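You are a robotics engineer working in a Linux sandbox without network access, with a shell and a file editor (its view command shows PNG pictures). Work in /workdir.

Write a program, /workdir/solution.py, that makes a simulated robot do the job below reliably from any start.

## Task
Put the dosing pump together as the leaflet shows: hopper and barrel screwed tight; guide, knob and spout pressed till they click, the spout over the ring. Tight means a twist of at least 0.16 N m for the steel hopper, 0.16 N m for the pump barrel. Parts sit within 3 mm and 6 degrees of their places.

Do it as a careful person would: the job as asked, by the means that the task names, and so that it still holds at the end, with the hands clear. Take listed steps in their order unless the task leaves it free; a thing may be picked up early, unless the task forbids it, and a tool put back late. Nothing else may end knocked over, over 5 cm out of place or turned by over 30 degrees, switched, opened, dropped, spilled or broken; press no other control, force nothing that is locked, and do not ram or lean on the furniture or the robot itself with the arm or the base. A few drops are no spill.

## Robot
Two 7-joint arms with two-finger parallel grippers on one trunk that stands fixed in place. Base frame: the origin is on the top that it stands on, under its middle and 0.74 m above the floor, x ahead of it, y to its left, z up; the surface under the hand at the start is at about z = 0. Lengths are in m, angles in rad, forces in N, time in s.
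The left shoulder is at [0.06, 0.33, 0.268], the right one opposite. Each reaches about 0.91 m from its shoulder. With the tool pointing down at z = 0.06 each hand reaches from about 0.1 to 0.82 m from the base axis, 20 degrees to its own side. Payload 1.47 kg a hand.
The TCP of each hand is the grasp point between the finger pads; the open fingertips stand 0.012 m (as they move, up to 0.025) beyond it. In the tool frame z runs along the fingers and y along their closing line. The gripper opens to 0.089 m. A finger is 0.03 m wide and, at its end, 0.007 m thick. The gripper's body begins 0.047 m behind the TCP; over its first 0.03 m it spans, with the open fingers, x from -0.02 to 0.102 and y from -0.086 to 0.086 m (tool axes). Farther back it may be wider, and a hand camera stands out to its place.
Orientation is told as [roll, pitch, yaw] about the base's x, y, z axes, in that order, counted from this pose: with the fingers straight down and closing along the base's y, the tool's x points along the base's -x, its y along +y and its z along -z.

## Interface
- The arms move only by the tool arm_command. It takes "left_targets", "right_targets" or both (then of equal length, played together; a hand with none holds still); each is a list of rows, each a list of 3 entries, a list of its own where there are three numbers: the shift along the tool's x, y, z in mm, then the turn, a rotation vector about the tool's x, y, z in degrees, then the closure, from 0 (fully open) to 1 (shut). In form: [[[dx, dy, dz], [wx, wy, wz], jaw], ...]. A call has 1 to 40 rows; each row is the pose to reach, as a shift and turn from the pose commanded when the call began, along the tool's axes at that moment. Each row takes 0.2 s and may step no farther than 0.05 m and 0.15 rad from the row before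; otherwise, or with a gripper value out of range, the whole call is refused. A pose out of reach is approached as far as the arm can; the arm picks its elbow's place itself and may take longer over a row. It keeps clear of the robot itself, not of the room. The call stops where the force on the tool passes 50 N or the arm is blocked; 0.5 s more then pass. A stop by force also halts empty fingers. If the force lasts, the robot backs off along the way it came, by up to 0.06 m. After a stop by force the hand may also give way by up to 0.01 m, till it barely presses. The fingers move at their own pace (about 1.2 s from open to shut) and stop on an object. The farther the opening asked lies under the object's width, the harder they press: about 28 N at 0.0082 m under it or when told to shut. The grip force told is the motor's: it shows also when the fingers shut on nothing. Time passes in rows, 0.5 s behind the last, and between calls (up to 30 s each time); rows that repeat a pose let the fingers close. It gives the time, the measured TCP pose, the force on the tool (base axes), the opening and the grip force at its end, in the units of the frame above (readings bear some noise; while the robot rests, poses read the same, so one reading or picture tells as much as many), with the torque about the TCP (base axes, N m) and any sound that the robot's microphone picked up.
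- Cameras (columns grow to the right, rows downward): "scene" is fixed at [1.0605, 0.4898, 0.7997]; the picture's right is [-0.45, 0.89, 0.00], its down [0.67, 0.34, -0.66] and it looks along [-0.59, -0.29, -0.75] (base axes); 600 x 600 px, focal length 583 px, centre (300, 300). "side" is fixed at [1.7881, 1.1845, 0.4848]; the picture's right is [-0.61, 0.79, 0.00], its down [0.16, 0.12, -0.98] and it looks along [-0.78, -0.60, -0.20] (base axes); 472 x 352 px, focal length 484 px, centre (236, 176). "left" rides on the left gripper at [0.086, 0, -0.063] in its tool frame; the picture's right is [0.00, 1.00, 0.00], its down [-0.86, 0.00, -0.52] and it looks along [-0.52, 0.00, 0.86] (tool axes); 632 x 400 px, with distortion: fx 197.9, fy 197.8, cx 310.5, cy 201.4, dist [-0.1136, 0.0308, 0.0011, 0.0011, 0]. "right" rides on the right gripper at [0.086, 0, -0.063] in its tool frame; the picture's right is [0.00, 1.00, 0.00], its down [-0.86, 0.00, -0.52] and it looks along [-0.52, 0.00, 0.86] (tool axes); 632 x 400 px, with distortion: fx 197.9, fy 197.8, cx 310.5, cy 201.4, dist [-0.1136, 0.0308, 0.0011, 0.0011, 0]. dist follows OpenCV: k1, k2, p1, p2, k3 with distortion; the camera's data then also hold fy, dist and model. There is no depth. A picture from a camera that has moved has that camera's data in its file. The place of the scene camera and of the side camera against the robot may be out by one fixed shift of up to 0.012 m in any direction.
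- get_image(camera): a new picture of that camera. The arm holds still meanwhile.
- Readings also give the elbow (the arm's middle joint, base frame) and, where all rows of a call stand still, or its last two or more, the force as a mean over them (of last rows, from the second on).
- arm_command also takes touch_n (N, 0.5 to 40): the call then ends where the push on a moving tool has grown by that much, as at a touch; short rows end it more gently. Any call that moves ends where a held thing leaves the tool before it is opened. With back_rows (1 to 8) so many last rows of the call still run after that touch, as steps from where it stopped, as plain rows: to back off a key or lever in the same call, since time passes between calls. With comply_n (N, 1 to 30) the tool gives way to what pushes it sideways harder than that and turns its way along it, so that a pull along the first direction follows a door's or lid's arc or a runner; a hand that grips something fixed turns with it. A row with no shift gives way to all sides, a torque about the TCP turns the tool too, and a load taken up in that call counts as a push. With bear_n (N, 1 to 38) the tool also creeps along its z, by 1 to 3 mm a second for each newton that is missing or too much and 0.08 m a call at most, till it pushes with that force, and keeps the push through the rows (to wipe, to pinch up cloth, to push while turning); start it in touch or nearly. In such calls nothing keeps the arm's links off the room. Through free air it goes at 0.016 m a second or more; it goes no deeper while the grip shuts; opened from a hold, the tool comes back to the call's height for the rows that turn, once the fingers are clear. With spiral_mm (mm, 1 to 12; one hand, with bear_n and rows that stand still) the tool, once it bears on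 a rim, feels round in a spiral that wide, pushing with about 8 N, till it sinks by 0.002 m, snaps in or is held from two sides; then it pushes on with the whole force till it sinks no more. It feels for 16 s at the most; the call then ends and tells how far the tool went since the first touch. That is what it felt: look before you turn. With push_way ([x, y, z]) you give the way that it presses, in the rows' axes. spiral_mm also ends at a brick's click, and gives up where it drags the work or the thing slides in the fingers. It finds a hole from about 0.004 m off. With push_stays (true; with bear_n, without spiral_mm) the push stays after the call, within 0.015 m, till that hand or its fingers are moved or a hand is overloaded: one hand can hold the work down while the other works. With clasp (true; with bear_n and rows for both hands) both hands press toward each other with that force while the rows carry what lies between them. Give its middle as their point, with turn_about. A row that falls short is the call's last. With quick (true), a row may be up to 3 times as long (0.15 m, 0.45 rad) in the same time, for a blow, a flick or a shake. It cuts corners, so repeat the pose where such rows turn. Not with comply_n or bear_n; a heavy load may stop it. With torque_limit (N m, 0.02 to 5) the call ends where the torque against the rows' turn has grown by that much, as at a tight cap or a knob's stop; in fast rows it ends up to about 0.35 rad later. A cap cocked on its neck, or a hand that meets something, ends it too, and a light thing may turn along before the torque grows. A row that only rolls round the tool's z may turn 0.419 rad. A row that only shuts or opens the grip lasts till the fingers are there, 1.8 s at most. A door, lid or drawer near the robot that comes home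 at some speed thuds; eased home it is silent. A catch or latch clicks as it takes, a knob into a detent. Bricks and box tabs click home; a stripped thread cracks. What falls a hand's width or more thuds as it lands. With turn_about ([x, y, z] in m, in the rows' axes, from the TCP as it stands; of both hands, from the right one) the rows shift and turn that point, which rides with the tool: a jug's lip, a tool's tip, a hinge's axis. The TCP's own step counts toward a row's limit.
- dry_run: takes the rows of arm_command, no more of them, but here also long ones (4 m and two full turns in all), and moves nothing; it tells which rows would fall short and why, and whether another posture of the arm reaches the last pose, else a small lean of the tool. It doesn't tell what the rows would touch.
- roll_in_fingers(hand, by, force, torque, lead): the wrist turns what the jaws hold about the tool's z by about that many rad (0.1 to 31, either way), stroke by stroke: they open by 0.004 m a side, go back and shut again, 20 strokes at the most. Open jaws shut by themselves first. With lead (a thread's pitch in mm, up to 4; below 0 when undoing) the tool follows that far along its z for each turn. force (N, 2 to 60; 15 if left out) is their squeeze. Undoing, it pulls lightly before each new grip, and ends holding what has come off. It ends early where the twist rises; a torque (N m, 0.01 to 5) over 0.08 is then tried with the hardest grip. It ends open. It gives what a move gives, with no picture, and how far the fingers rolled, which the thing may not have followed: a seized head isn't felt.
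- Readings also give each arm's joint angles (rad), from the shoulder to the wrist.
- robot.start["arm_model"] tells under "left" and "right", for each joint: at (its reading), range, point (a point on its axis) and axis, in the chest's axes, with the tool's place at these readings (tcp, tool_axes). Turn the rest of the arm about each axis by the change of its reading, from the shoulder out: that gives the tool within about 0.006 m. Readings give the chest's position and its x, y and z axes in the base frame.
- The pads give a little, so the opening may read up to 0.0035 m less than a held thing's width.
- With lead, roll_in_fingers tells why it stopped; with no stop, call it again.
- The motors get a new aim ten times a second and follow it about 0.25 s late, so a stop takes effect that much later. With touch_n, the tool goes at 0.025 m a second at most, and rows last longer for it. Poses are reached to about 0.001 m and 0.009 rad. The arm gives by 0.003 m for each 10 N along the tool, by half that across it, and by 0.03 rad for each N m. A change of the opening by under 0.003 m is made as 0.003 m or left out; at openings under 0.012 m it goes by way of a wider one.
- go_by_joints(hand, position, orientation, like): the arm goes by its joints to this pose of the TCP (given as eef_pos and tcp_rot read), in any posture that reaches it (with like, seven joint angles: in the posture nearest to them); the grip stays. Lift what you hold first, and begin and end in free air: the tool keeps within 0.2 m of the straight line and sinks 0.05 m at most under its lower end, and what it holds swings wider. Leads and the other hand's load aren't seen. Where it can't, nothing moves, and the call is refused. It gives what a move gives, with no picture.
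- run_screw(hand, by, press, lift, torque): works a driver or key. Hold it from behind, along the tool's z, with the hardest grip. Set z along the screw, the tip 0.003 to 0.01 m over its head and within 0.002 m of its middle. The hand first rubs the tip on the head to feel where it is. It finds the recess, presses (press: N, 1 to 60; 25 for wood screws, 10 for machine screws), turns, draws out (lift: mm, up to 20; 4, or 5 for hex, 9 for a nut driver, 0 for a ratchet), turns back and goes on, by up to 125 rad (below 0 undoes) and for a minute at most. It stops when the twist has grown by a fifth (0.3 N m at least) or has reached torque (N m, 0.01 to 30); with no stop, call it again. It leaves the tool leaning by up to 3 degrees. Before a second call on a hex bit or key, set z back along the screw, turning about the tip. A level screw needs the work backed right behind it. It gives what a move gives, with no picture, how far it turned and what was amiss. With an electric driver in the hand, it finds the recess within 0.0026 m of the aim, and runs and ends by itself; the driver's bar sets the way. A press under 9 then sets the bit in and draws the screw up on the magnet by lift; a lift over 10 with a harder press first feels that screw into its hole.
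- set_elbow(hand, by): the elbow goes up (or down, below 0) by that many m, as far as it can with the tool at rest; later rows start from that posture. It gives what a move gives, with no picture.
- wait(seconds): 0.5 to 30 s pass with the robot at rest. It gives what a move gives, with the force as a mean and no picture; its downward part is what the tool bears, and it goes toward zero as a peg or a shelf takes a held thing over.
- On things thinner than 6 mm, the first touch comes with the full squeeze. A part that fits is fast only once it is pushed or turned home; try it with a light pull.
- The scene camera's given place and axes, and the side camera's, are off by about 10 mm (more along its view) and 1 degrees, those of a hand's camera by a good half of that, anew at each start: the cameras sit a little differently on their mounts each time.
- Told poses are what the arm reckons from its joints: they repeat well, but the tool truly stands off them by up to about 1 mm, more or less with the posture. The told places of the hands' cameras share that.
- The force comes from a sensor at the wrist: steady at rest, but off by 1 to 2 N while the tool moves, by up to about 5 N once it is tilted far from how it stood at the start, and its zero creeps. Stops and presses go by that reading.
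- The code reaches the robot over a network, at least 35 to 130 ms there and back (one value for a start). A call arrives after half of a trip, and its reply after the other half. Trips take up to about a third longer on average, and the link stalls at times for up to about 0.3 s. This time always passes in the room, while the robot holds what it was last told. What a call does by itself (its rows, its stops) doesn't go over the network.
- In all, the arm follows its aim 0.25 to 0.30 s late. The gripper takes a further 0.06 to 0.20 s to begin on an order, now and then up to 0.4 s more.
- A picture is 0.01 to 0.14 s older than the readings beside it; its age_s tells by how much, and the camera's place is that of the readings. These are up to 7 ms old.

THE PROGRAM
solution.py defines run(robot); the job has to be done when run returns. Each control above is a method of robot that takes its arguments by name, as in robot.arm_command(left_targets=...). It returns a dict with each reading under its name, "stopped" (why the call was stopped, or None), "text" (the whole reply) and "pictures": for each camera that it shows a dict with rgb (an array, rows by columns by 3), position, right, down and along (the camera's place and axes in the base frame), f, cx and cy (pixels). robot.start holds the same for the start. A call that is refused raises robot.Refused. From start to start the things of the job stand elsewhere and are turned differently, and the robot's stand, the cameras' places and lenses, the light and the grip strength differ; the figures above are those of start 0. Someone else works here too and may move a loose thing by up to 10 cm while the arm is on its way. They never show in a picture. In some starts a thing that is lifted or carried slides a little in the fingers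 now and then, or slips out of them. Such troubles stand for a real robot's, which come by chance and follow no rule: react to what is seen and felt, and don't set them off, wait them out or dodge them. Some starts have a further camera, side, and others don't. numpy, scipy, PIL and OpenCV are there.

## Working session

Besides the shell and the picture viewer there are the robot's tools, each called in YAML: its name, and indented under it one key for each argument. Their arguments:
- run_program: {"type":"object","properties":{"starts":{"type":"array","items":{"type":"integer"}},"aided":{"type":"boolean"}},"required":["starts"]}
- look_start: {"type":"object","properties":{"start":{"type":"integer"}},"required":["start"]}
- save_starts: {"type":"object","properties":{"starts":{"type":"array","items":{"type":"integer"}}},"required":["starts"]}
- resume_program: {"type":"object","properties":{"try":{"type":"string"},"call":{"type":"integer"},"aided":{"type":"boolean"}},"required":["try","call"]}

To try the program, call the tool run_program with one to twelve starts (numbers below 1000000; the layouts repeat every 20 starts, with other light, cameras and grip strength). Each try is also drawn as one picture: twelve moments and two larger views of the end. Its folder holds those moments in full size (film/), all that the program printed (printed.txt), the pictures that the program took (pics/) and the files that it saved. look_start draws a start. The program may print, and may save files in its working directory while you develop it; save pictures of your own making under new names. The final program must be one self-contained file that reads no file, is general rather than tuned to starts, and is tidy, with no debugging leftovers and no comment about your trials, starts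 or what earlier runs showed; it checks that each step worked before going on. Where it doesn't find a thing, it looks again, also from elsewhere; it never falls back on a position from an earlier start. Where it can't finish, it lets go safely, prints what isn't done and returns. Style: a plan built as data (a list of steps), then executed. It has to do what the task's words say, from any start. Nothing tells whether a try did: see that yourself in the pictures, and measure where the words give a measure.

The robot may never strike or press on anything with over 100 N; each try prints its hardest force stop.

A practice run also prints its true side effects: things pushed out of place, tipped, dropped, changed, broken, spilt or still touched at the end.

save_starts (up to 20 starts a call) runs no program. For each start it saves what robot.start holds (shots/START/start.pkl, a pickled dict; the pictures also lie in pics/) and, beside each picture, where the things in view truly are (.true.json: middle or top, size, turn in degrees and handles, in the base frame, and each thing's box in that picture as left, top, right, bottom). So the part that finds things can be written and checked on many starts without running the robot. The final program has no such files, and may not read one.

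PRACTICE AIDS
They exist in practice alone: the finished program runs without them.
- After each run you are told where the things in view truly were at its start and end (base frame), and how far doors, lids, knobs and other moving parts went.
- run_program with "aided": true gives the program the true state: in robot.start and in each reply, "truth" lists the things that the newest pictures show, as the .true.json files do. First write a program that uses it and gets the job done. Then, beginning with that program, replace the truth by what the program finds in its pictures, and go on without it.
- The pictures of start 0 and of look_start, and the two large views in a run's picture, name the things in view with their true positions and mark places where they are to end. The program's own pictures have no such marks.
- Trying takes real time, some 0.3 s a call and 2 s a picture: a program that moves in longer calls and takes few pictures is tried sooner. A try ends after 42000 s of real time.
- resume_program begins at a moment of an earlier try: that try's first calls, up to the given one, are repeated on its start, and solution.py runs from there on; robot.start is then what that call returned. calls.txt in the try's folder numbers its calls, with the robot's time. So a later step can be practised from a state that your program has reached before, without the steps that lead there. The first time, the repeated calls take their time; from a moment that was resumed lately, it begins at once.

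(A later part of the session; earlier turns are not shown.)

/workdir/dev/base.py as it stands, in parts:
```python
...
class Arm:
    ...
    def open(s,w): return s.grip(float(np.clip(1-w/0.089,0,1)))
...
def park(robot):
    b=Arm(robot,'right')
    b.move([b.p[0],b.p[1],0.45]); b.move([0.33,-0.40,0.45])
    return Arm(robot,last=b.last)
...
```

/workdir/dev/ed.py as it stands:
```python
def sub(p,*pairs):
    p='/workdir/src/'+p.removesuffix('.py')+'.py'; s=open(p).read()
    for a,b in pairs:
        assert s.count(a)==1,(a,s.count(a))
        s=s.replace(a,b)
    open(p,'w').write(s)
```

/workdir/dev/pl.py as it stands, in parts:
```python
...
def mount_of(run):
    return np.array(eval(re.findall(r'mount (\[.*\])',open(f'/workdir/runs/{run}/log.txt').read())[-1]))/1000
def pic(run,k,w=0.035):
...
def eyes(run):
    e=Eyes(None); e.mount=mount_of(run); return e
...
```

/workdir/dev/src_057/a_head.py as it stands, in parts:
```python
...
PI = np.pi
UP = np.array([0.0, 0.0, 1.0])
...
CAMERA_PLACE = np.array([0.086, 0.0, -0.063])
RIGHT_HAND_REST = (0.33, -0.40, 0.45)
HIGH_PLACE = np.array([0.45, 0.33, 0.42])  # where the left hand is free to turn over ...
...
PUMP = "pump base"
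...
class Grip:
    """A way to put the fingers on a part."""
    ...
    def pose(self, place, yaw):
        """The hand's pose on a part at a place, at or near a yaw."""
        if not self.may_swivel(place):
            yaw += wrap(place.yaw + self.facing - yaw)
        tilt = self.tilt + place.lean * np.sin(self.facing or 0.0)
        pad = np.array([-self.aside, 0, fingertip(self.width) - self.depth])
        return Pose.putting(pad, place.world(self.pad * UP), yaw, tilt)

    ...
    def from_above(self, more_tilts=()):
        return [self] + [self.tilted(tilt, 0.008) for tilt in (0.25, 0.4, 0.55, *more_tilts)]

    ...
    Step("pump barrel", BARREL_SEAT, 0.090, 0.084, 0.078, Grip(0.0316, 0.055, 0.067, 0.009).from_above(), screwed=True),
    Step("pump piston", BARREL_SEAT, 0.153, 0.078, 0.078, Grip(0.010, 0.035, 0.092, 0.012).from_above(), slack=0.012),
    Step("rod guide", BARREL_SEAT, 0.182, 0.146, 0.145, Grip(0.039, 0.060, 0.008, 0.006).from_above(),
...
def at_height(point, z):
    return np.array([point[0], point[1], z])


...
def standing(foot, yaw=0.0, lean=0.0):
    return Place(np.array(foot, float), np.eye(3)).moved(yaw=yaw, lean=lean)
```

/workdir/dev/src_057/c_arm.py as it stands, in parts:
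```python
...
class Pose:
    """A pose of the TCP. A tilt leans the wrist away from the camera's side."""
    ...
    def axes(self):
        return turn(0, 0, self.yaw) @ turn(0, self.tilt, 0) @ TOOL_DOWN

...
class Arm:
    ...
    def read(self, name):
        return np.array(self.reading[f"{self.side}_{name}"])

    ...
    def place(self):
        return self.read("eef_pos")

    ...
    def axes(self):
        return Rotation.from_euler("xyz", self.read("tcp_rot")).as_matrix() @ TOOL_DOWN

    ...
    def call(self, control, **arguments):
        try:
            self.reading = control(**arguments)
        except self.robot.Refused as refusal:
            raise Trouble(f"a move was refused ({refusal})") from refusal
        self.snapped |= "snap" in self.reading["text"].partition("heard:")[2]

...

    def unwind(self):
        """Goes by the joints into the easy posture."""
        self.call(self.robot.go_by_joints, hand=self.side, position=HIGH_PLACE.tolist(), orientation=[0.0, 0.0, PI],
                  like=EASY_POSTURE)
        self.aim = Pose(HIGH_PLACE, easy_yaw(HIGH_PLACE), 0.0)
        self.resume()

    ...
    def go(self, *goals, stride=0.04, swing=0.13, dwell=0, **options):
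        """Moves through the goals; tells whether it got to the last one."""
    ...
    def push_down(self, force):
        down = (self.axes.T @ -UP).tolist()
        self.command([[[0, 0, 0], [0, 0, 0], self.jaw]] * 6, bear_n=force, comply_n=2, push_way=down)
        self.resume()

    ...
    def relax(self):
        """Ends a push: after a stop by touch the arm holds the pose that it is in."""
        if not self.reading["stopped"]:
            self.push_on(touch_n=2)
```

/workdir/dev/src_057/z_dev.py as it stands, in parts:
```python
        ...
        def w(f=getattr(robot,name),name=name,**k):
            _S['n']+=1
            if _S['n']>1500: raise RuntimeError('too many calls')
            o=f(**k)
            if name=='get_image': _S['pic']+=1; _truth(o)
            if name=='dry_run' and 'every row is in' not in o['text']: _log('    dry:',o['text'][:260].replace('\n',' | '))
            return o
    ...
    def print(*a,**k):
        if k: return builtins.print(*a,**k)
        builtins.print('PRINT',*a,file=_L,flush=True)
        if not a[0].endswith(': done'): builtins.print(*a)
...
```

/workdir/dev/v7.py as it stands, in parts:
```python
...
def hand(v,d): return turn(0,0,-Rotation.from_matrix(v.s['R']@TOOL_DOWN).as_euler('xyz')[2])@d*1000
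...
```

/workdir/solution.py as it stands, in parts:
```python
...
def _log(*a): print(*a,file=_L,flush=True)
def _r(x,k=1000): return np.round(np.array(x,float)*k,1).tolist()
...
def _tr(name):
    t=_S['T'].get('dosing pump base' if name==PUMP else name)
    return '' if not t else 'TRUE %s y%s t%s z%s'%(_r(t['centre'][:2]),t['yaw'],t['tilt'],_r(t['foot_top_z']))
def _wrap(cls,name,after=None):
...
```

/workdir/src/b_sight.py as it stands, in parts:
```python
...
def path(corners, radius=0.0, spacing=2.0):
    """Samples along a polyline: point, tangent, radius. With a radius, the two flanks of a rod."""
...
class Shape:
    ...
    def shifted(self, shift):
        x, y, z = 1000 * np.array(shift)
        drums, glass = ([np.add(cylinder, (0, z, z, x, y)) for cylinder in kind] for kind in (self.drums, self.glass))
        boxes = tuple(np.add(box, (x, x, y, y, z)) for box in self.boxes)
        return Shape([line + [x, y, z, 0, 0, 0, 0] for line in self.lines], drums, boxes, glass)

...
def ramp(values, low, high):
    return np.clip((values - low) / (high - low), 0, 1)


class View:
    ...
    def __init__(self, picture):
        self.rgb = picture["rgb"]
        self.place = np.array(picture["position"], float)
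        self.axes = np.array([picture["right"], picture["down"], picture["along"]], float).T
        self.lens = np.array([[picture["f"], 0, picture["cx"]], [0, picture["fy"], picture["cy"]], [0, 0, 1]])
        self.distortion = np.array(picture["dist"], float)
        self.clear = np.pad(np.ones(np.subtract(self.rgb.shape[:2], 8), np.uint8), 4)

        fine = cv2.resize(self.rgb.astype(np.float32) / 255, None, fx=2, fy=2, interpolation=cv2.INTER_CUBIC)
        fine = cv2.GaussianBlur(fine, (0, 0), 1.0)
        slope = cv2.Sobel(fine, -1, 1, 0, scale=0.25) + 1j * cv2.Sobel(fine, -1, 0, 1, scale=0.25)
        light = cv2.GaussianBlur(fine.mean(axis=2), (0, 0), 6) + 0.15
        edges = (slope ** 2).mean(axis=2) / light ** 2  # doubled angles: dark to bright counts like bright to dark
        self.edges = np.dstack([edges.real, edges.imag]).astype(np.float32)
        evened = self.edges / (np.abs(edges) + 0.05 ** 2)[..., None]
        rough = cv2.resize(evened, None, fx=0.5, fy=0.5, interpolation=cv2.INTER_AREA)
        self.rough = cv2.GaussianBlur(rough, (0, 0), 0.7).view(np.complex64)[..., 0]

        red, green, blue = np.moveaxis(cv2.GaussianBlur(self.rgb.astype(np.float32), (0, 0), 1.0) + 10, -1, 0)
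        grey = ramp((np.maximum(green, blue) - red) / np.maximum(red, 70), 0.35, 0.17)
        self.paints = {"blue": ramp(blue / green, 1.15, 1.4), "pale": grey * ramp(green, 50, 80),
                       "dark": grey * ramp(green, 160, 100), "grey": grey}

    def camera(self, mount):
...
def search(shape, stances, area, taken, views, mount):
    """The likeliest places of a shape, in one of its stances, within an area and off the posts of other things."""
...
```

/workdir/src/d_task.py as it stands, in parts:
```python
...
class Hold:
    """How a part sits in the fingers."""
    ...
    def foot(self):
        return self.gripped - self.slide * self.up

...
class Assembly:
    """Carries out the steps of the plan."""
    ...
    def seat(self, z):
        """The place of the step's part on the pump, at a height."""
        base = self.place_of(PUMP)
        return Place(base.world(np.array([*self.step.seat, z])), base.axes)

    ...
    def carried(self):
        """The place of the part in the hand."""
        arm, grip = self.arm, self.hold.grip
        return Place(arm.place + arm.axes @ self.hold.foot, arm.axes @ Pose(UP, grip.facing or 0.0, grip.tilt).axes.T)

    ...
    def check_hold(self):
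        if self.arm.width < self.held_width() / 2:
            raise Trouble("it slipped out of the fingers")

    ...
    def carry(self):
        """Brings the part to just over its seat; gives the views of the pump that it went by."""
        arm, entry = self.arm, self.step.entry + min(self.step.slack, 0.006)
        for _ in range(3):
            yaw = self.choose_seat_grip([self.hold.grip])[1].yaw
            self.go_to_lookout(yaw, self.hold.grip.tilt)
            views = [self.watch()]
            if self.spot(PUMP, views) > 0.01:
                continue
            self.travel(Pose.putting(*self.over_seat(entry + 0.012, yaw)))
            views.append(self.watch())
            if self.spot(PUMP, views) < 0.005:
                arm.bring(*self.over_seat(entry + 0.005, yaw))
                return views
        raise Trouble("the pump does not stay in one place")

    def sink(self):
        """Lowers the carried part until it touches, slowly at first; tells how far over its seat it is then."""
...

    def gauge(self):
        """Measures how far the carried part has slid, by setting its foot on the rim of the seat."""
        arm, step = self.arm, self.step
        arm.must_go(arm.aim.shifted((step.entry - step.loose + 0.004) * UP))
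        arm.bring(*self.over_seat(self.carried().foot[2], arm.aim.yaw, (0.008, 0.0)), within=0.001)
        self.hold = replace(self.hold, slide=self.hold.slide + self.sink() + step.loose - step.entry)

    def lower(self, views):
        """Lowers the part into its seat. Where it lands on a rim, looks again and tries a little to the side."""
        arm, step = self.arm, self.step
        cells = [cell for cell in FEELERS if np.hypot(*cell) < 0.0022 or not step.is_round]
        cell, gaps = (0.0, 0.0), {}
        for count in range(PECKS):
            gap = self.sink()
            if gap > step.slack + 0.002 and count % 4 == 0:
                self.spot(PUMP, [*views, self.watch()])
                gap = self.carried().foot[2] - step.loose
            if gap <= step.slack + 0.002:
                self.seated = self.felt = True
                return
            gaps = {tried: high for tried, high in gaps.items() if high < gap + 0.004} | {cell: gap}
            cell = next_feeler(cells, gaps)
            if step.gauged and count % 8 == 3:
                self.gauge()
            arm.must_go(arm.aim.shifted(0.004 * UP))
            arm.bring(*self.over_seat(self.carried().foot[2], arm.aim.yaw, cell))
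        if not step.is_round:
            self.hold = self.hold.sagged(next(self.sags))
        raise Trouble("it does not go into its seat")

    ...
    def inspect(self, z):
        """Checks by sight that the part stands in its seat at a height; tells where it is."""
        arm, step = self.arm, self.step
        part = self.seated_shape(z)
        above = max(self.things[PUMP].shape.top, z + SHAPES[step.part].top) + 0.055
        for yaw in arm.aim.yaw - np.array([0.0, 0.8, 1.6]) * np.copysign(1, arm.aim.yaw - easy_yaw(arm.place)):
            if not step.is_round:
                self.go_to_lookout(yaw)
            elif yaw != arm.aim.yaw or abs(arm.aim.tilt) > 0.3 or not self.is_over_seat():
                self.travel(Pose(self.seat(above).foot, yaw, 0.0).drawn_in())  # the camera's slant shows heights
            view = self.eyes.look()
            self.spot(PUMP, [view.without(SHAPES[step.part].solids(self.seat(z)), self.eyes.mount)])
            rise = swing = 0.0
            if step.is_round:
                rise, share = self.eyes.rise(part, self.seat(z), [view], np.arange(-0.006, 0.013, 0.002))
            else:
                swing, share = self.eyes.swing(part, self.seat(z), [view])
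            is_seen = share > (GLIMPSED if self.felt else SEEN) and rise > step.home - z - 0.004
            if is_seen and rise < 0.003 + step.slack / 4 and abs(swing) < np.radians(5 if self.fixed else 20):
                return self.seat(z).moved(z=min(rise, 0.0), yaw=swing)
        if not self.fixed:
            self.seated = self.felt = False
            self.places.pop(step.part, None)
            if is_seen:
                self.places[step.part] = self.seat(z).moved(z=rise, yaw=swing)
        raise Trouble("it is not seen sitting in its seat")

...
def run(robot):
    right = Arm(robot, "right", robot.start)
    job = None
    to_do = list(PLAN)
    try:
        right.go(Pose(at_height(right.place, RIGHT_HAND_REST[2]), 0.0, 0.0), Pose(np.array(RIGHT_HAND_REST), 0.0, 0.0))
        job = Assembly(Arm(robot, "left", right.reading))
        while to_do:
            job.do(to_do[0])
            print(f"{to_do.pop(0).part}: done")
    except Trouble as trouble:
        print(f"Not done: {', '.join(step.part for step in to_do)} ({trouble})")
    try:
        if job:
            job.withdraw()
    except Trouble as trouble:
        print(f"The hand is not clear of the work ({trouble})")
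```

View /workdir/view/c.png

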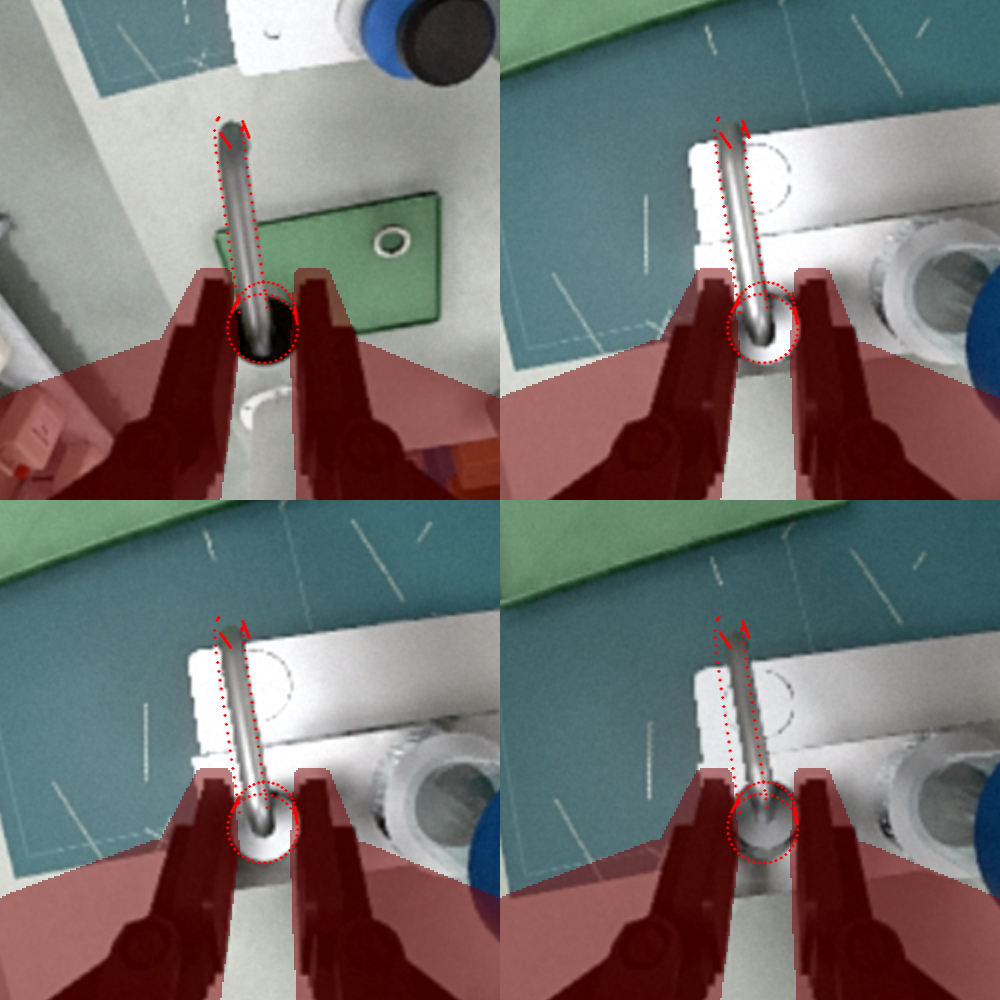

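```bash
cd /workdir; ls . dev | tr '\n' ' '; cat > /tmp/t.py <<'E'
import re,glob
import numpy as np
for d in sorted(glob.glob('/workdir/runs/0*_start*')):
    r=int(d.split('/')[-1][:3])
    if r not in (27,28,29,30,36,53,55,56,57,59): continue
    L=open(d+'/log.txt').read()
    if 'attempt filling spout' not in L: continue
    L=L[L.index('attempt filling spout'):]
    g=re.search(r'grip tilt (\S+) (\S+)',L); w=re.search(r'weight \S+ TRUE .*? t(\d+)',L)
    P=re.findall(r'(RIM|DOWN) filling spout \[(.*?)\] seat \[(.*?)\] TRUE .*? t(\d+)',L)
    if not P: continue
    print(d[-12:].strip('/s'),g.groups(),'lift',w and w.group(1),'n',len(P),' '.join('%s/%.0f'%(t,eval(f)[2]-65) for _,f,s,t in P[:14]))
E
python /tmp/t.py
```

```text
.: NOTES.md __pycache__ build.sh dev pics runs shots solution.py src start0 view  dev: ba.py base.py crop.py drop.py drop2.py e1.py e2.py e3.py e4.py e5.py e6.py e7.py e8.py ed.py ev.py fl.sh geo.py j1.py j2.py j3.py jam.py kin.py lay.py log.sh m0.pkl m1.pkl mounts.pkl o.png p1.py p2.py p3.py p4.py pk.py pl.py r1.py r2.py r3.py r4.py r5.py r6.py sag.py sheet.py src_024 src_027 src_029 src_036 src_044 src_054 src_055 src_057 src_old sum.sh t1.py t2.py t3.py t4.py t5.py t6.py t7.py u1.py v1.py v10.py v11.py v11s.py v12.py v2.py v3.py v4.py v5.py v6.py v7.py v8.py v9.py vl.py w1.py w2.py w3.py w4.py x4.npy x_slide.py 027_start14 ('-0.46', '-1.8707963267948966') lift 1 n 1 1/0
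027_start15 ('0.54', '1.4207963267948966') lift 1 n 1 1/0
027_start2 ('0.62', '1.2707963267948965') lift 1 n 1 1/0
027_start3 ('0.54', '1.4207963267948966') lift 1 n 2 1/12 1/-1
027_start6 ('-0.46', '-1.8707963267948966') lift 1 n 1 1/-0
027_start7 ('0.54', '1.2707963267948965') lift 2 n 5 1/12 1/11 1/11 1/11 1/-1
028_start20 ('0.54', '1.4207963267948966') lift 2 n 4 2/12 2/5 2/9 2/0
028_start21 ('-0.54', '-1.7207963267948965') lift 1 n 6 1/11 1/12 1/11 1/11 1/11 1/-0
028_start24 ('0.62', '1.2707963267948965') lift 2 n 2 2/11 3/1
028_start25 ('-0.46', '-1.8707963267948966') lift 1 n 1 1/0
028_start28 ('-0.62', '-1.7207963267948965') lift 2 n 1 3/0
028_start30 ('0.46', '1.2707963267948965') lift 1 n 1 1/-0
028_start31 ('-0.46', '-1.8707963267948966') lift 1 n 1 2/0
029_start25 ('-0.46', '-1.8707963267948966') lift 1 n 1 1/-0
029_start32 ('-0.54', '-1.7207963267948965') lift 1 n 17 4/12 4/13 4/13 4/12 4/13 4/13 4/12 4/13 4/13 4/11 4/13 5/13 4/11 4/13
029_start33 ('-0.46', '-1.8707963267948966') lift 1 n 1 1/-0
029_start36 ('0.54', '1.4207963267948966') lift 1 n 1 1/-0
029_start38 ('0.62', '1.2707963267948965') lift 2 n 3 2/11 3/10 3/-0
029_start39 ('0.54', '1.4207963267948966') lift 1 n 1 1/0
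030_start40 ('0.54', '1.4207963267948966') lift 1 n 1 1/-0
030_start41 ('-0.54', '-1.7207963267948965') lift 2 n 3 3/11 3/12 3/-0
036_start42 ('0.54', '1.2707963267948965') lift 2 n 4 2/11 1/11 2/12 2/0
036_start43 ('0.54', '1.4207963267948966') lift 1 n 3 5/13 3/11 3/1
036_start45 ('-0.46', '-1.8707963267948966') lift 2 n 3 1/11 1/12 1/-0
036_start46 ('-0.46', '-1.8707963267948966') lift 2 n 3 2/11 2/12 1/-0
036_start48 ('-0.62', '-1.7207963267948965') lift 1 n 3 4/11 4/12 3/1
036_start51 ('-0.46', '-1.8707963267948966') lift 1 n 7 5/12 5/12 5/12 5/12 5/12 4/11 4/-0
036_start54 ('-0.46', '-1.8707963267948966') lift 2 n 1 1/-0
053_start64 ('0.54', '1.27') lift 1 n 1 0/-0
053_start66 ('-0.46', '-1.87') lift 1 n 1 1/-0
053_start67 ('0.54', '1.27') lift 2 n 5 2/12 2/11 2/11 2/11 2/0
053_start68 ('-0.62', '-1.72') lift 1 n 9 5/12 4/12 5/12 5/12 5/12 5/12 5/11 4/11 5/2
053_start70 ('0.46', '1.27') lift 2 n 2 2/12 2/0
053_start71 ('-0.46', '-1.87') lift 1 n 4 2/11 2/11 1/11 2/-0
053_start72 ('-0.54', '-1.72') lift 2 n 1 2/-0
053_start73 ('-0.46', '-1.87') lift 2 n 1 2/-0
053_start74 ('-0.46', '-1.87') lift 2 n 1 1/-0
055_start65 ('-0.46', '-1.87') lift 2 n 1 1/-0
055_start75 ('0.54', '1.42') lift 1 n 5 1/12 1/12 1/11 1/11 1/-0
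055_start76 ('0.54', '1.27') lift 2 n 1 2/-0
055_start77 ('0.54', '1.42') lift 2 n 1 2/-0
055_start78 ('0.62', '1.27') lift 2 n 14 2/11 2/12 1/11 1/8 1/11 1/9 2/11 1/11 2/11 2/10 3/11 3/12 3/12 5/3
055_start79 ('0.54', '1.27') lift 2 n 1 2/-0
055_start81 ('-0.54', '-1.72') lift 2 n 7 2/11 2/12 2/12 2/12 1/12 2/11 2/-1
055_start82 ('0.54', '1.27') lift 2 n 1 2/-0
055_start83 ('0.54', '1.42') lift 1 n 2 2/11 2/-0
056_start80 ('0.54', '1.42') lift 2 n 8 9/13 9/12 9/12 9/6 9/10 9/12 9/7 3/3
057_start80 ('0.54', '1.42') lift 2 n 4 2/12 2/11 2/12 1/-0
059_start101 ('-0.54', '-1.72') lift 1 n 1 1/-0
059_start95 ('0.54', '1.42') lift 1 n 1 1/-0
059_start96 ('0.54', '1.42') lift 1 n 64 6/12 6/11 6/11 6/7 7/8 8/12 8/12 8/12 8/12 9/12 10/12 9/11 10/6 9/10
059_start97 ('0.54', '1.42') lift 2 n 4 2/11 2/11 2/12 2/-0
059_start99 ('0.54', '1.42') lift 1 n 1 1/-0
```

```bash
cd /workdir; echo; cat dev/jam.py dev/sag.py build.sh; grep -n "#346 lower" -A3 runs/059_start96/log.txt | cut -c1-170; sed -n 344,350p runs/059_start96/calls.txt
```

```text
30:Run 025 (experiment): deeper off-axis tube grip jammed the spout in its holder, lifted and spilled the tray (start 18). Run 026: collar grip lifts cleanly; each slide (1 per ~25 s in slide starts) = tilt +3deg, yaw +-4deg. -> carry by collar, let go, press by tube (self-aligns).
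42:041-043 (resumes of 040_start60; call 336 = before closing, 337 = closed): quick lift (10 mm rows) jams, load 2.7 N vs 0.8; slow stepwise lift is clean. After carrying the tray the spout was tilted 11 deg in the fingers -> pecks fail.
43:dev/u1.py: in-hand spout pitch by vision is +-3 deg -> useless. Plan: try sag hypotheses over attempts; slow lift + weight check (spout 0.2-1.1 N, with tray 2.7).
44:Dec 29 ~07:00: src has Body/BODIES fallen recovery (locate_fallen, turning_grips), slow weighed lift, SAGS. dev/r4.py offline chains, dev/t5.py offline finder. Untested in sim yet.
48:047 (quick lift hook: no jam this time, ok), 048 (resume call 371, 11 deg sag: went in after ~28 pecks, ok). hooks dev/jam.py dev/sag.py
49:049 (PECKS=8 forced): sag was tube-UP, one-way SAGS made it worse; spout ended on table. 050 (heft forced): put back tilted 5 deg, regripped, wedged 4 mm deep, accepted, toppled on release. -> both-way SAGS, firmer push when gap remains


_tk2=Assembly.take; _once=[1]
def _m(s,*a):
    step=s.step
    if _once: _once.pop(); s.step=replace(step,heft=0.1)
    try: return _tk2(s,*a)
    finally: s.step=step
Assembly.take=_m

_at=Assembly.attempt; _once=[1]
def _a(job):
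    if _once:
        _once.pop(); arm=job.arm; arm.jaw=1.0; t=_S['T']['dosing pump base']; yaw=np.radians(t['yaw'])
        job.eyes.mount=np.array([0.9,0,-8.1,-1.3,-8.2,6.6])/1000; job.surveys=1
        job.places[PUMP]=standing([*t['centre'][:2],0],yaw); seat=job.seat(.08); job.places['filling spout']=standing([.25,.274,.0245],PI)
        g=min(job.step.grips,key=lambda g:np.linalg.norm(g.pose(seat,arm.aim.yaw).axes-arm.axes)); p=g.pose(seat,arm.aim.yaw)
        job.hold=Hold(p.axes.T@(seat.foot-p.place),g); _log('HOLD',g,_r(job.carried().foot),_tr('filling spout'))
    return _at(job)
Assembly.attempt=_a
#!/bin/sh
# build.sh [final | N (index of the step to resume at)]
cd /workdir; cat src/a_head.py src/b_sight.py src/c_arm.py src/b_zeyes.py src/d_task.py > solution.py
[ "$1" = final ] || { cat src/z_dev.py >> solution.py; echo "RESUME_AT=${1:-0}" >> solution.py; }
cd /tmp && python3 -c "import sys; sys.path.insert(0,'/workdir'); sys.dont_write_bytecode=True; import solution"
292:#346 lower 
293-   #347 t613 touch_=3 p [530.0, 240.5, 122.3] rot [0.01, 0.54, 2.92] F [0.4, -0.3, -0.1] Tz 0.02 w18.9 foot [540.8, 237.8, 77.3] w 17 (left hand): the force on the to
294-    RIM filling spout [540.8, 237.8, 77.3] seat [539.6, 238.3, 65.0] TRUE [564.0, 237.0] y87.0 t6 z[72.0, 133.0]
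295-     follow 1 [554.3, 171.0, 0.0] y85.9 share 0.59
344 606.8 s arm_command
345 607.8 s arm_command
346 609.0 s arm_command
347 612.9 s arm_command
348 613.0 s get_image
349 615.4 s arm_command
350 616.4 s arm_command
```

```bash
cd /workdir; python - <<'E'
import sys; sys.path.insert(0,'dev')
from ed import sub
sub('b_sight.py',
("""        self.paints = {"blue": ramp(blue / green, 1.15, 1.4), "pale": grey * ramp(green, 50, 80),
                       "dark": grey * ramp(green, 160, 100), "grey": grey}
""","""        washed_out_blue = ramp(blue, 245, 258) * ramp(blue - red, 20, 45)
        self.paints = {"blue": np.maximum(ramp(blue / green, 1.15, 1.4), washed_out_blue),
                       "pale": grey * ramp(green, 50, 80), "dark": grey * ramp(green, 160, 100), "grey": grey}
"""))
sub('a_head.py',
("Grip(0.010, 0.035, 0.092, 0.012).from_above(), slack=0.012)","Grip(0.010, 0.035, 0.092, 0.012).from_above(), slack=0.024)"),
("RIGHT_HAND_REST = (0.33, -0.40, 0.45)","RIGHT_HAND_REST = np.array([0.33, -0.40, 0.45])"))
sub('c_arm.py',
("""    def unwind(self):
""","""    def park(self, place):
        \"\"\"Goes up as far as it gets, then aside to a place; by the joints if it must.\"\"\"
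        self.go(replace(self.aim, place=at_height(self.place, place[2])))
        if not self.go(Pose(place, 0.0, 0.0)):
            self.call(self.robot.go_by_joints, hand=self.side, position=place.tolist(), orientation=[0.0, 0.0, 0.0])

    def unwind(self):
"""))
sub('d_task.py',
("""        right.go(Pose(at_height(right.place, RIGHT_HAND_REST[2]), 0.0, 0.0), Pose(np.array(RIGHT_HAND_REST), 0.0, 0.0))
""","""        right.park(RIGHT_HAND_REST)
"""),
("min(self.step.slack, 0.006)","min(self.step.slack, 0.012)"),
("rise < 0.003 + step.slack / 4 and","rise < min(0.003 + step.slack / 4, 0.006) and"),
("""            gap = self.sink()
            if gap > step.slack + 0.002 and count % 4 == 0:
""","""            gap = self.sink()
            if not step.is_round and step.slack + 0.002 < gap < step.entry - step.loose - 0.004:
                gap = self.ease_in()
            if gap > step.slack + 0.002 and count % 4 == 0:
"""),
("""    def gauge(self):
""","""    def ease_in(self):
        \"\"\"Pushes a part that binds in its seat, giving way to the side; tells how far over its seat it is then.\"\"\"
        self.arm.push_down(8)
        self.arm.relax()
        self.check_hold()
        return self.carried().foot[2] - self.step.loose

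    def gauge(self):
"""))
E
cat > dev/sag2.py <<'E'

_at=Assembly.attempt; _once=[1]
def _a(job):
    if _once:
        _once.pop(); arm=job.arm; arm.jaw=1.0
        job.eyes.mount=np.array(_MOUNT)/1000; job.surveys=1
        job.places[PUMP]=standing([*_BASE[:2],0],np.radians(_BASE[2])); seat=job.seat(.08); job.places['filling spout']=standing([.25,.275,.0245],PI)
        g=min(job.step.grips,key=lambda g:np.linalg.norm(g.pose(seat,arm.aim.yaw).axes-arm.axes)); p=g.pose(seat,arm.aim.yaw)
        job.hold=Hold(p.axes.T@(seat.foot-p.place),g); _log('HOLD',g,_r(job.carried().foot),_tr('filling spout'))
        arm.go(arm.aim.shifted(.015*UP),stride=.005)
    return _at(job)
Assembly.attempt=_a
_wrap(Assembly,'ease_in',lambda s,o:_log('    EASE %.1f'%(1000*o),_r(s.carried().foot),_tr(s.step.part)))
E
cat > dev/sag2.sh <<'E'
#!/bin/sh
# sag2.sh RUN : build with the resume hook for the spout in the hand
cd /workdir; ./build.sh 7; cat dev/sag2.py >> solution.py
python - "$1" >> solution.py <<'P'
import re,sys
L=open(f'/workdir/runs/{sys.argv[1]}/log.txt').read()
print('_MOUNT=',re.findall(r'mount (\[.*\])',L)[-1]); L=L[L.index('attempt filling spout'):]
x,y,a=re.search(r'follow 2 \[(\S+), (\S+), 0.0\] y(\S+)',L).groups(); print('_BASE=',(float(x)/1000,float(y)/1000,float(a)))
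P
E
chmod +x dev/sag2.sh; dev/sag2.sh 059_start96; tail -2 solution.py
```

```text
_MOUNT= [4.4, 0.8, 7.0, -1.7, -0.8, -8.2]
_BASE= (0.5547000000000001, 0.171, 85.8)
```

resume_program:
  try: "059_start96"
  call: 347
  aided: true

```text
start 96: the program ran to its end; ended at 1274 s after 407 calls; force stops 0; side effects: filler spout on the floor; picture: runs/060_start96/film.png
truly, at the start (base frame, m): dosing pump base middle [0.556, 0.172, 0.045], turned 86.0 degrees; inlet valve middle [0.722, 0.334, 0.018], turned -175.0 degrees; pump piston middle [0.325, 0.17, 0.056], turned 180.0 degrees; hopper lid middle [0.803, 0.325, 0.018], turned -175.0 degrees; steel hopper middle [0.806, 0.22, 0.053], turned -175.0 degrees; pump barrel middle [0.245, 0.17, 0.042], turned 180.0 degrees; rod guide middle [0.327, 0.235, 0.012], turned 180.0 degrees; piston knob middle [0.327, 0.302, 0.016], turned 180.0 degrees; filling spout middle [0.25, 0.298, 0.052], turned 180.0 degrees; dosing pump leaflet middle [0.446, -0.068, 0.133], turned -173.0 degrees; washed pump tray middle [0.285, 0.23, 0.02], turned 180.0 degrees
truly, at the end (base frame, m): dosing pump base middle [0.545, 0.153, 0.045], turned 92.0 degrees; inlet valve middle [0.527, 0.091, 0.092], turned 177.0 degrees; pump piston middle [0.524, 0.16, 0.13], turned -56.0 degrees; hopper lid middle [0.527, 0.091, 0.183], turned 167.0 degrees; steel hopper middle [0.527, 0.09, 0.127], turned -178.0 degrees; pump barrel middle [0.524, 0.16, 0.116], turned -36.0 degrees; rod guide middle [0.524, 0.16, 0.152], turned -39.0 degrees; piston knob middle [0.524, 0.16, 0.186], turned -82.0 degrees; filling spout middle [0.131, 0.548, -0.733], turned 169.0 degrees; washed pump tray middle [0.285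, 0.23, 0.02], turned -180.0 degrees; dosing pump leaflet middle [0.446, -0.069, 0.133], turned -174.0 degrees; washed hopper tray middle [0.772, 0.273, 0.006], turned -175.0 degrees
filling spout: it does not go into its seat
filling spout: it slipped out of the fingers
filling spout: the hand has no room or no reach for it
filling spout: the filling spout is nowhere to be seen
filling spout: the filling spout is nowhere to be seen
filling spout: the hand has no room or no reach for it
Not done: filling spout (the hand has no room or no reach for it)
```

```bash
cd /workdir; grep -v "follow\|FIND" runs/060_start96/log.txt | cut -c1-215 | sed 's/filling spout//; s/(left hand): the force on the too//' | head -48
```

```text
HOLD Grip(width=0.019, opening=0.04, pad=np.float64(0.02688376789149047), depth=0.003, tilt=0.54, facing=1.4207963267948966, aside=0.0, rest=0.0) [540.6, 237.7, 76.4] TRUE [564.0, 237.0] y88.0 t6 z[72.0, 133.0]
#3 attempt 
#3 carry 
    spot pump base pic 1 moved 0.4 TRUE [555.0, 172.0] y86.0 t0 z[0.0, 90.0]
    spot pump base pic 2 moved 0.4 TRUE [555.0, 172.0] y86.0 t0 z[0.0, 90.0]
#13 lower 
   #14 t632 touch_=3 p [529.3, 241.5, 122.4] rot [-0.0, 0.55, 2.92] F [-0.4, 0.1, -0.1] Tz -0.03 w18.9 foot [540.6, 239.1, 76.7] w 18 (left hand): the force on the to 
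    RIM  [540.6, 239.1, 76.7] seat [539.5, 238.5, 65.0] TRUE [564.0, 238.0] y88.0 t6 z[72.0, 133.0]
    spot pump base pic 3 moved 0.1 TRUE [555.0, 172.0] y86.0 t0 z[0.0, 90.0]
   #21 t642 touch_=3 p [530.4, 241.3, 121.2] rot [0.0, 0.55, 2.92] F [0.4, 0.2, -0.1] Tz -0.03 w18.9 foot [541.7, 238.6, 75.5] w 11 (left hand): the force on the to 
    RIM  [541.7, 238.6, 75.5] seat [539.4, 238.5, 65.0] TRUE [565.0, 238.0] y87.0 t6 z[71.0, 132.0]
   #28 t650 touch_=3 p [530.9, 240.4, 122.4] rot [0.0, 0.55, 2.92] F [-0.2, -0.2, 0.4] Tz -0.02 w18.9 foot [542.1, 237.8, 76.7] w 8  
    RIM  [542.1, 237.8, 76.7] seat [539.4, 238.5, 65.0] TRUE [565.0, 237.0] y88.0 t11 z[67.0, 133.0]
   #32 t655 touch_=3 p [530.5, 241.4, 122.6] rot [-0.0, 0.54, 2.91] F [-0.3, -0.4, 0.3] Tz -0.01 w18.9 foot [541.5, 239.0, 76.8] w 9  
    RIM  [541.5, 239.0, 76.8] seat [539.4, 238.5, 65.0] TRUE [564.0, 238.0] y88.0 t11 z[67.0, 133.0]
   #36 t660 touch_=3 p [529.4, 241.2, 123.5] rot [0.0, 0.54, 2.92] F [0.7, -0.3, 1.4] Tz -0.01 w18.2 foot [540.6, 238.6, 77.8] w 9  
    RIM  [540.6, 238.6, 77.8] seat [539.4, 238.5, 65.0] TRUE [563.0, 238.0] y88.0 t16 z[63.0, 134.0]
    spot pump base pic 4 moved 0.1 TRUE [555.0, 172.0] y86.0 t0 z[0.0, 90.0]
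   #41 t668 touch_=3 p [530.5, 239.2, 122.9] rot [0.0, 0.54, 2.92] F [-0.1, -0.2, 0.8] Tz -0.03 w18.2 foot [541.3, 236.6, 77.1] w 10 (left hand): the force on the to 
    RIM  [541.3, 236.6, 77.1] seat [539.4, 238.3, 65.0] TRUE [564.0, 236.0] y88.0 t16 z[62.0, 133.0]
   #45 t673 touch_=3 p [529.4, 239.4, 123.3] rot [0.0, 0.54, 2.92] F [0.1, -0.4, 0.6] Tz -0.03 w18.2 foot [540.5, 236.8, 77.6] w 11 (left hand): the force on the to 
    RIM  [540.5, 236.8, 77.6] seat [539.4, 238.3, 65.0] TRUE [563.0, 237.0] y88.0 t16 z[63.0, 134.0]
   #52 t682 touch_=3 p [531.5, 240.0, 122.7] rot [-0.0, 0.54, 2.92] F [-0.1, 0.0, 0.1] Tz -0.03 w18.2 foot [542.6, 237.5, 77.0] w 10 (left hand): the force on the to 
    RIM  [542.6, 237.5, 77.0] seat [539.4, 238.3, 65.0] TRUE [565.0, 237.0] y88.0 t16 z[62.0, 133.0]
   #56 t687 touch_=3 p [531.4, 241.4, 122.8] rot [0.01, 0.54, 2.92] F [-0.1, 0.1, 0.6] Tz -0.02 w18.2 foot [542.2, 238.6, 77.0] w 10 (left hand): the force on the to 
    RIM  [542.2, 238.6, 77.0] seat [539.4, 238.3, 65.0] TRUE [565.0, 238.0] y88.0 t17 z[62.0, 133.0]
    spot pump base pic 5 moved 0.2 TRUE [555.0, 172.0] y86.0 t0 z[0.0, 90.0]
   #61 t694 touch_=3 p [531.4, 239.1, 122.5] rot [-0.0, 0.54, 2.92] F [-0.2, -0.3, 1.1] Tz -0.01 w18.2 foot [542.5, 236.6, 76.8] w 9  
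    RIM  [542.5, 236.6, 76.8] seat [539.5, 238.5, 65.0] TRUE [565.0, 236.0] y88.0 t17 z[62.0, 133.0]
   #66 t700 touch_=3 p [528.8, 241.0, 123.5] rot [-0.0, 0.54, 2.92] F [-0.3, -0.1, 0.4] Tz -0.02 w18.2 foot [539.9, 238.6, 77.8] w 9  
    RIM  [539.9, 238.6, 77.8] seat [539.5, 238.5, 65.0] TRUE [562.0, 238.0] y88.0 t17 z[63.0, 134.0]
   #71 t707 touch_=3 p [528.4, 240.1, 123.4] rot [0.0, 0.55, 2.92] F [1.6, 0.0, 0.5] Tz -0.03 w18.2 foot [539.8, 237.4, 77.7] w 11 (left hand): the force on the to 
    RIM  [539.8, 237.4, 77.7] seat [539.5, 238.5, 65.0] TRUE [562.0, 237.0] y88.0 t16 z[63.0, 134.0]
   #75 t712 touch_=3 p [529.8, 241.8, 123.2] rot [0.0, 0.54, 2.92] F [-0.5, -0.1, 1.5] Tz -0.01 w18.2 foot [540.6, 239.2, 77.4] w 10 (left hand): the force on the to 
    RIM  [540.6, 239.2, 77.4] seat [539.5, 238.5, 65.0] TRUE [563.0, 239.0] y88.0 t17 z[62.0, 134.0]
    spot pump base pic 6 moved 0.1 TRUE [555.0, 172.0] y86.0 t0 z[0.0, 90.0]
   #81 t720 touch_=3 p [531.6, 239.0, 122.7] rot [0.0, 0.54, 2.92] F [0.4, -0.5, -0.1] Tz 0.00 w18.2 foot [542.4, 236.5, 76.9] w 11 (left hand): the force on the to 
    RIM  [542.4, 236.5, 76.9] seat [539.5, 238.4, 65.0] TRUE [565.0, 236.0] y88.0 t18 z[61.0, 133.0]
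   #86 t727 touch_=3 p [532.2, 240.5, 122.5] rot [-0.01, 0.54, 2.91] F [0.2, 0.0, 0.4] Tz -0.01 w18.2 foot [543.2, 238.2, 76.7] w 11 (left hand): the force on the to 
    RIM  [543.2, 238.2, 76.7] seat [539.5, 238.4, 65.0] TRUE [566.0, 238.0] y88.0 t18 z[61.0, 133.0]
   #91 t733 touch_=3 p [532.6, 239.5, 122.2] rot [-0.0, 0.54, 2.92] F [0.4, 0.0, 1.3] Tz -0.03 w18.2 foot [543.8, 237.1, 76.5] w 10 (left hand): the force on the to 
    RIM  [543.8, 237.1, 76.5] seat [539.5, 238.4, 65.0] TRUE [566.0, 237.0] y88.0 t18 z[61.0, 133.0]
   #95 t738 touch_=3 p [530.1, 241.5, 122.9] rot [-0.0, 0.54, 2.92] F [0.1, 0.0, 0.7] Tz -0.01 w18.2 foot [541.2, 239.2, 77.2] w 9  
    RIM  [541.2, 239.2, 77.2] seat [539.5, 238.4, 65.0] TRUE [564.0, 239.0] y88.0 t18 z[61.0, 134.0]
    spot pump base pic 7 moved 0.0 TRUE [555.0, 172.0] y86.0 t0 z[0.0, 90.0]
   #102 t748 touch_=3 p [531.0, 241.8, 122.9] rot [0.0, 0.54, 2.92] F [0.6, -0.3, -0.1] Tz -0.01 w18.2 foot [542.1, 239.2, 77.2] w 10 (left hand): the force on the to 
    RIM  [542.1, 239.2, 77.2] seat [539.5, 238.4, 65.0] TRUE [564.0, 239.0] y88.0 t18 z[61.0, 133.0]
   #108 t755 touch_=3 p [529.0, 238.6, 123.5] rot [-0.0, 0.54, 2.92] F [0.0, 0.2, 1.2] Tz -0.04 w18.2 foot [540.2, 236.2, 77.8] w 8  
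```

```bash
cd /workdir; awk '/PRINT/{c++} c>=1' runs/060_start96/log.txt | grep -v "follow 9\|follow [123] .5" | cut -c1-200 | sed 's/filling spout//; s/(left hand): the force on the too//' | awk '/RIM/{r++; if(r%4)next} /touch_=3/&&!/left the|thud/{next} /spot pump/{next} {print}' | head -50; grep -c EASE runs/060_start96/log.txt
```

```text
PRINT : it does not go into its seat
#176 recover 
#177 attempt 
#177 carry 
#187 lower 
    RIM  [542.9, 237.5, 77.2] seat [539.7, 238.4, 65.0] TRUE [565.0, 237.0] y87.0 t19 z[60.0, 133.0]
    RIM  [543.6, 237.5, 76.9] seat [539.6, 238.4, 65.0] TRUE [566.0, 237.0] y87.0 t19 z[60.0, 133.0]
    RIM  [544.9, 237.7, 76.3] seat [539.4, 238.4, 65.0] TRUE [567.0, 237.0] y87.0 t20 z[59.0, 132.0]
   #246 t944 touch_=3 p [540.3, 315.8, 129.3] rot [-0.02, 0.65, 3.06] F [4.6, 30.5, 3.7] Tz -1.68 w0.0 foot [553.7, 315.8, 84.9] w 12 (left hand): the force on the to ['heard: thud']
PRINT : it slipped out of the fingers
#246 recover 
   #247 t946  p [534.5, 267.0, 123.1] rot [-0.0, 0.64, 2.97] F [0.4, 0.2, -0.7] Tz -0.05 w28.8 foot [547.4, 265.0, 78.6]  ['heard: thud']
#248 attempt 
#248 survey 
   #249 t950  p [470.6, 314.4, 379.8] rot [-0.01, 0.01, 2.98] F [-0.1, -0.1, -0.3] Tz -0.01 w28.8   ['left hand out of reach, approached as far as the arm can: row 11 (row 11: joint 6, 7 at its end (1
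    UNWIND [449.9, 329.7, 420.4] [-0.02, -0.25, 0.02, 1.75, 0.0, 1.64, -0.0] clock: 956.7 | left_eef_pos: [0.4499, 0.3297, 0.4204] | left_tcp_rot: [-0.005, 0.002, 3.14] | left_contact_force: [-0.4, 0.
     FIND [544.3, 152.9, 0.0] y92.2 lean 0 share 0.57
     rise 5.2 share 0.07 TRUE [131.0, 548.0] y169.0 t90 z[-747.0, -720.0]
     FIND [264.2, 264.8, 24.5] y174.8 lean 0 share 0.19
#269 survey 
     rise 5.0 share 0.07 TRUE [131.0, 548.0] y169.0 t90 z[-747.0, -720.0]
     FIND [940.3, 157.7, 24.5] y88.9 lean 0 share 0.35
PRINT : the hand has no room or no reach for it
#288 recover 
#289 attempt 
#289 survey 
     rise 5.6 share 0.07 TRUE [131.0, 548.0] y169.0 t90 z[-747.0, -720.0]
     FIND [264.0, 264.9, 24.5] y174.3 lean 0 share 0.19
#308 survey 
     rise 5.0 share 0.07 TRUE [131.0, 548.0] y169.0 t90 z[-747.0, -720.0]
     FIND [927.4, 158.4, 24.5] y88.0 lean 0 share 0.30
PRINT : the filling spout is nowhere to be seen
#327 recover 
#328 attempt 
#328 survey 
     rise 6.3 share 0.06 TRUE [131.0, 548.0] y169.0 t90 z[-747.0, -720.0]
     FIND [263.6, 264.8, 24.5] y179.2 lean 0 share 0.18
#347 survey 
     rise 4.0 share 0.07 TRUE [131.0, 548.0] y169.0 t90 z[-747.0, -720.0]
     FIND [932.9, 147.3, 24.5] y100.5 lean 0 share 0.31
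PRINT : the filling spout is nowhere to be seen
#366 recover 
#367 attempt 
#367 survey 
     rise 5.5 share 0.07 TRUE [131.0, 548.0] y169.0 t90 z[-747.0, -720.0]
     FIND [263.8, 264.8, 24.5] y173.4 lean 0 share 0.19
#386 survey 
     rise 4.1 share 0.07 TRUE [131.0, 548.0] y169.0 t90 z[-747.0, -720.0]
     FIND [932.5, 147.5, 24.5] y100.4 lean 0 share 0.33
PRINT : the hand has no room or no reach for it
0
```

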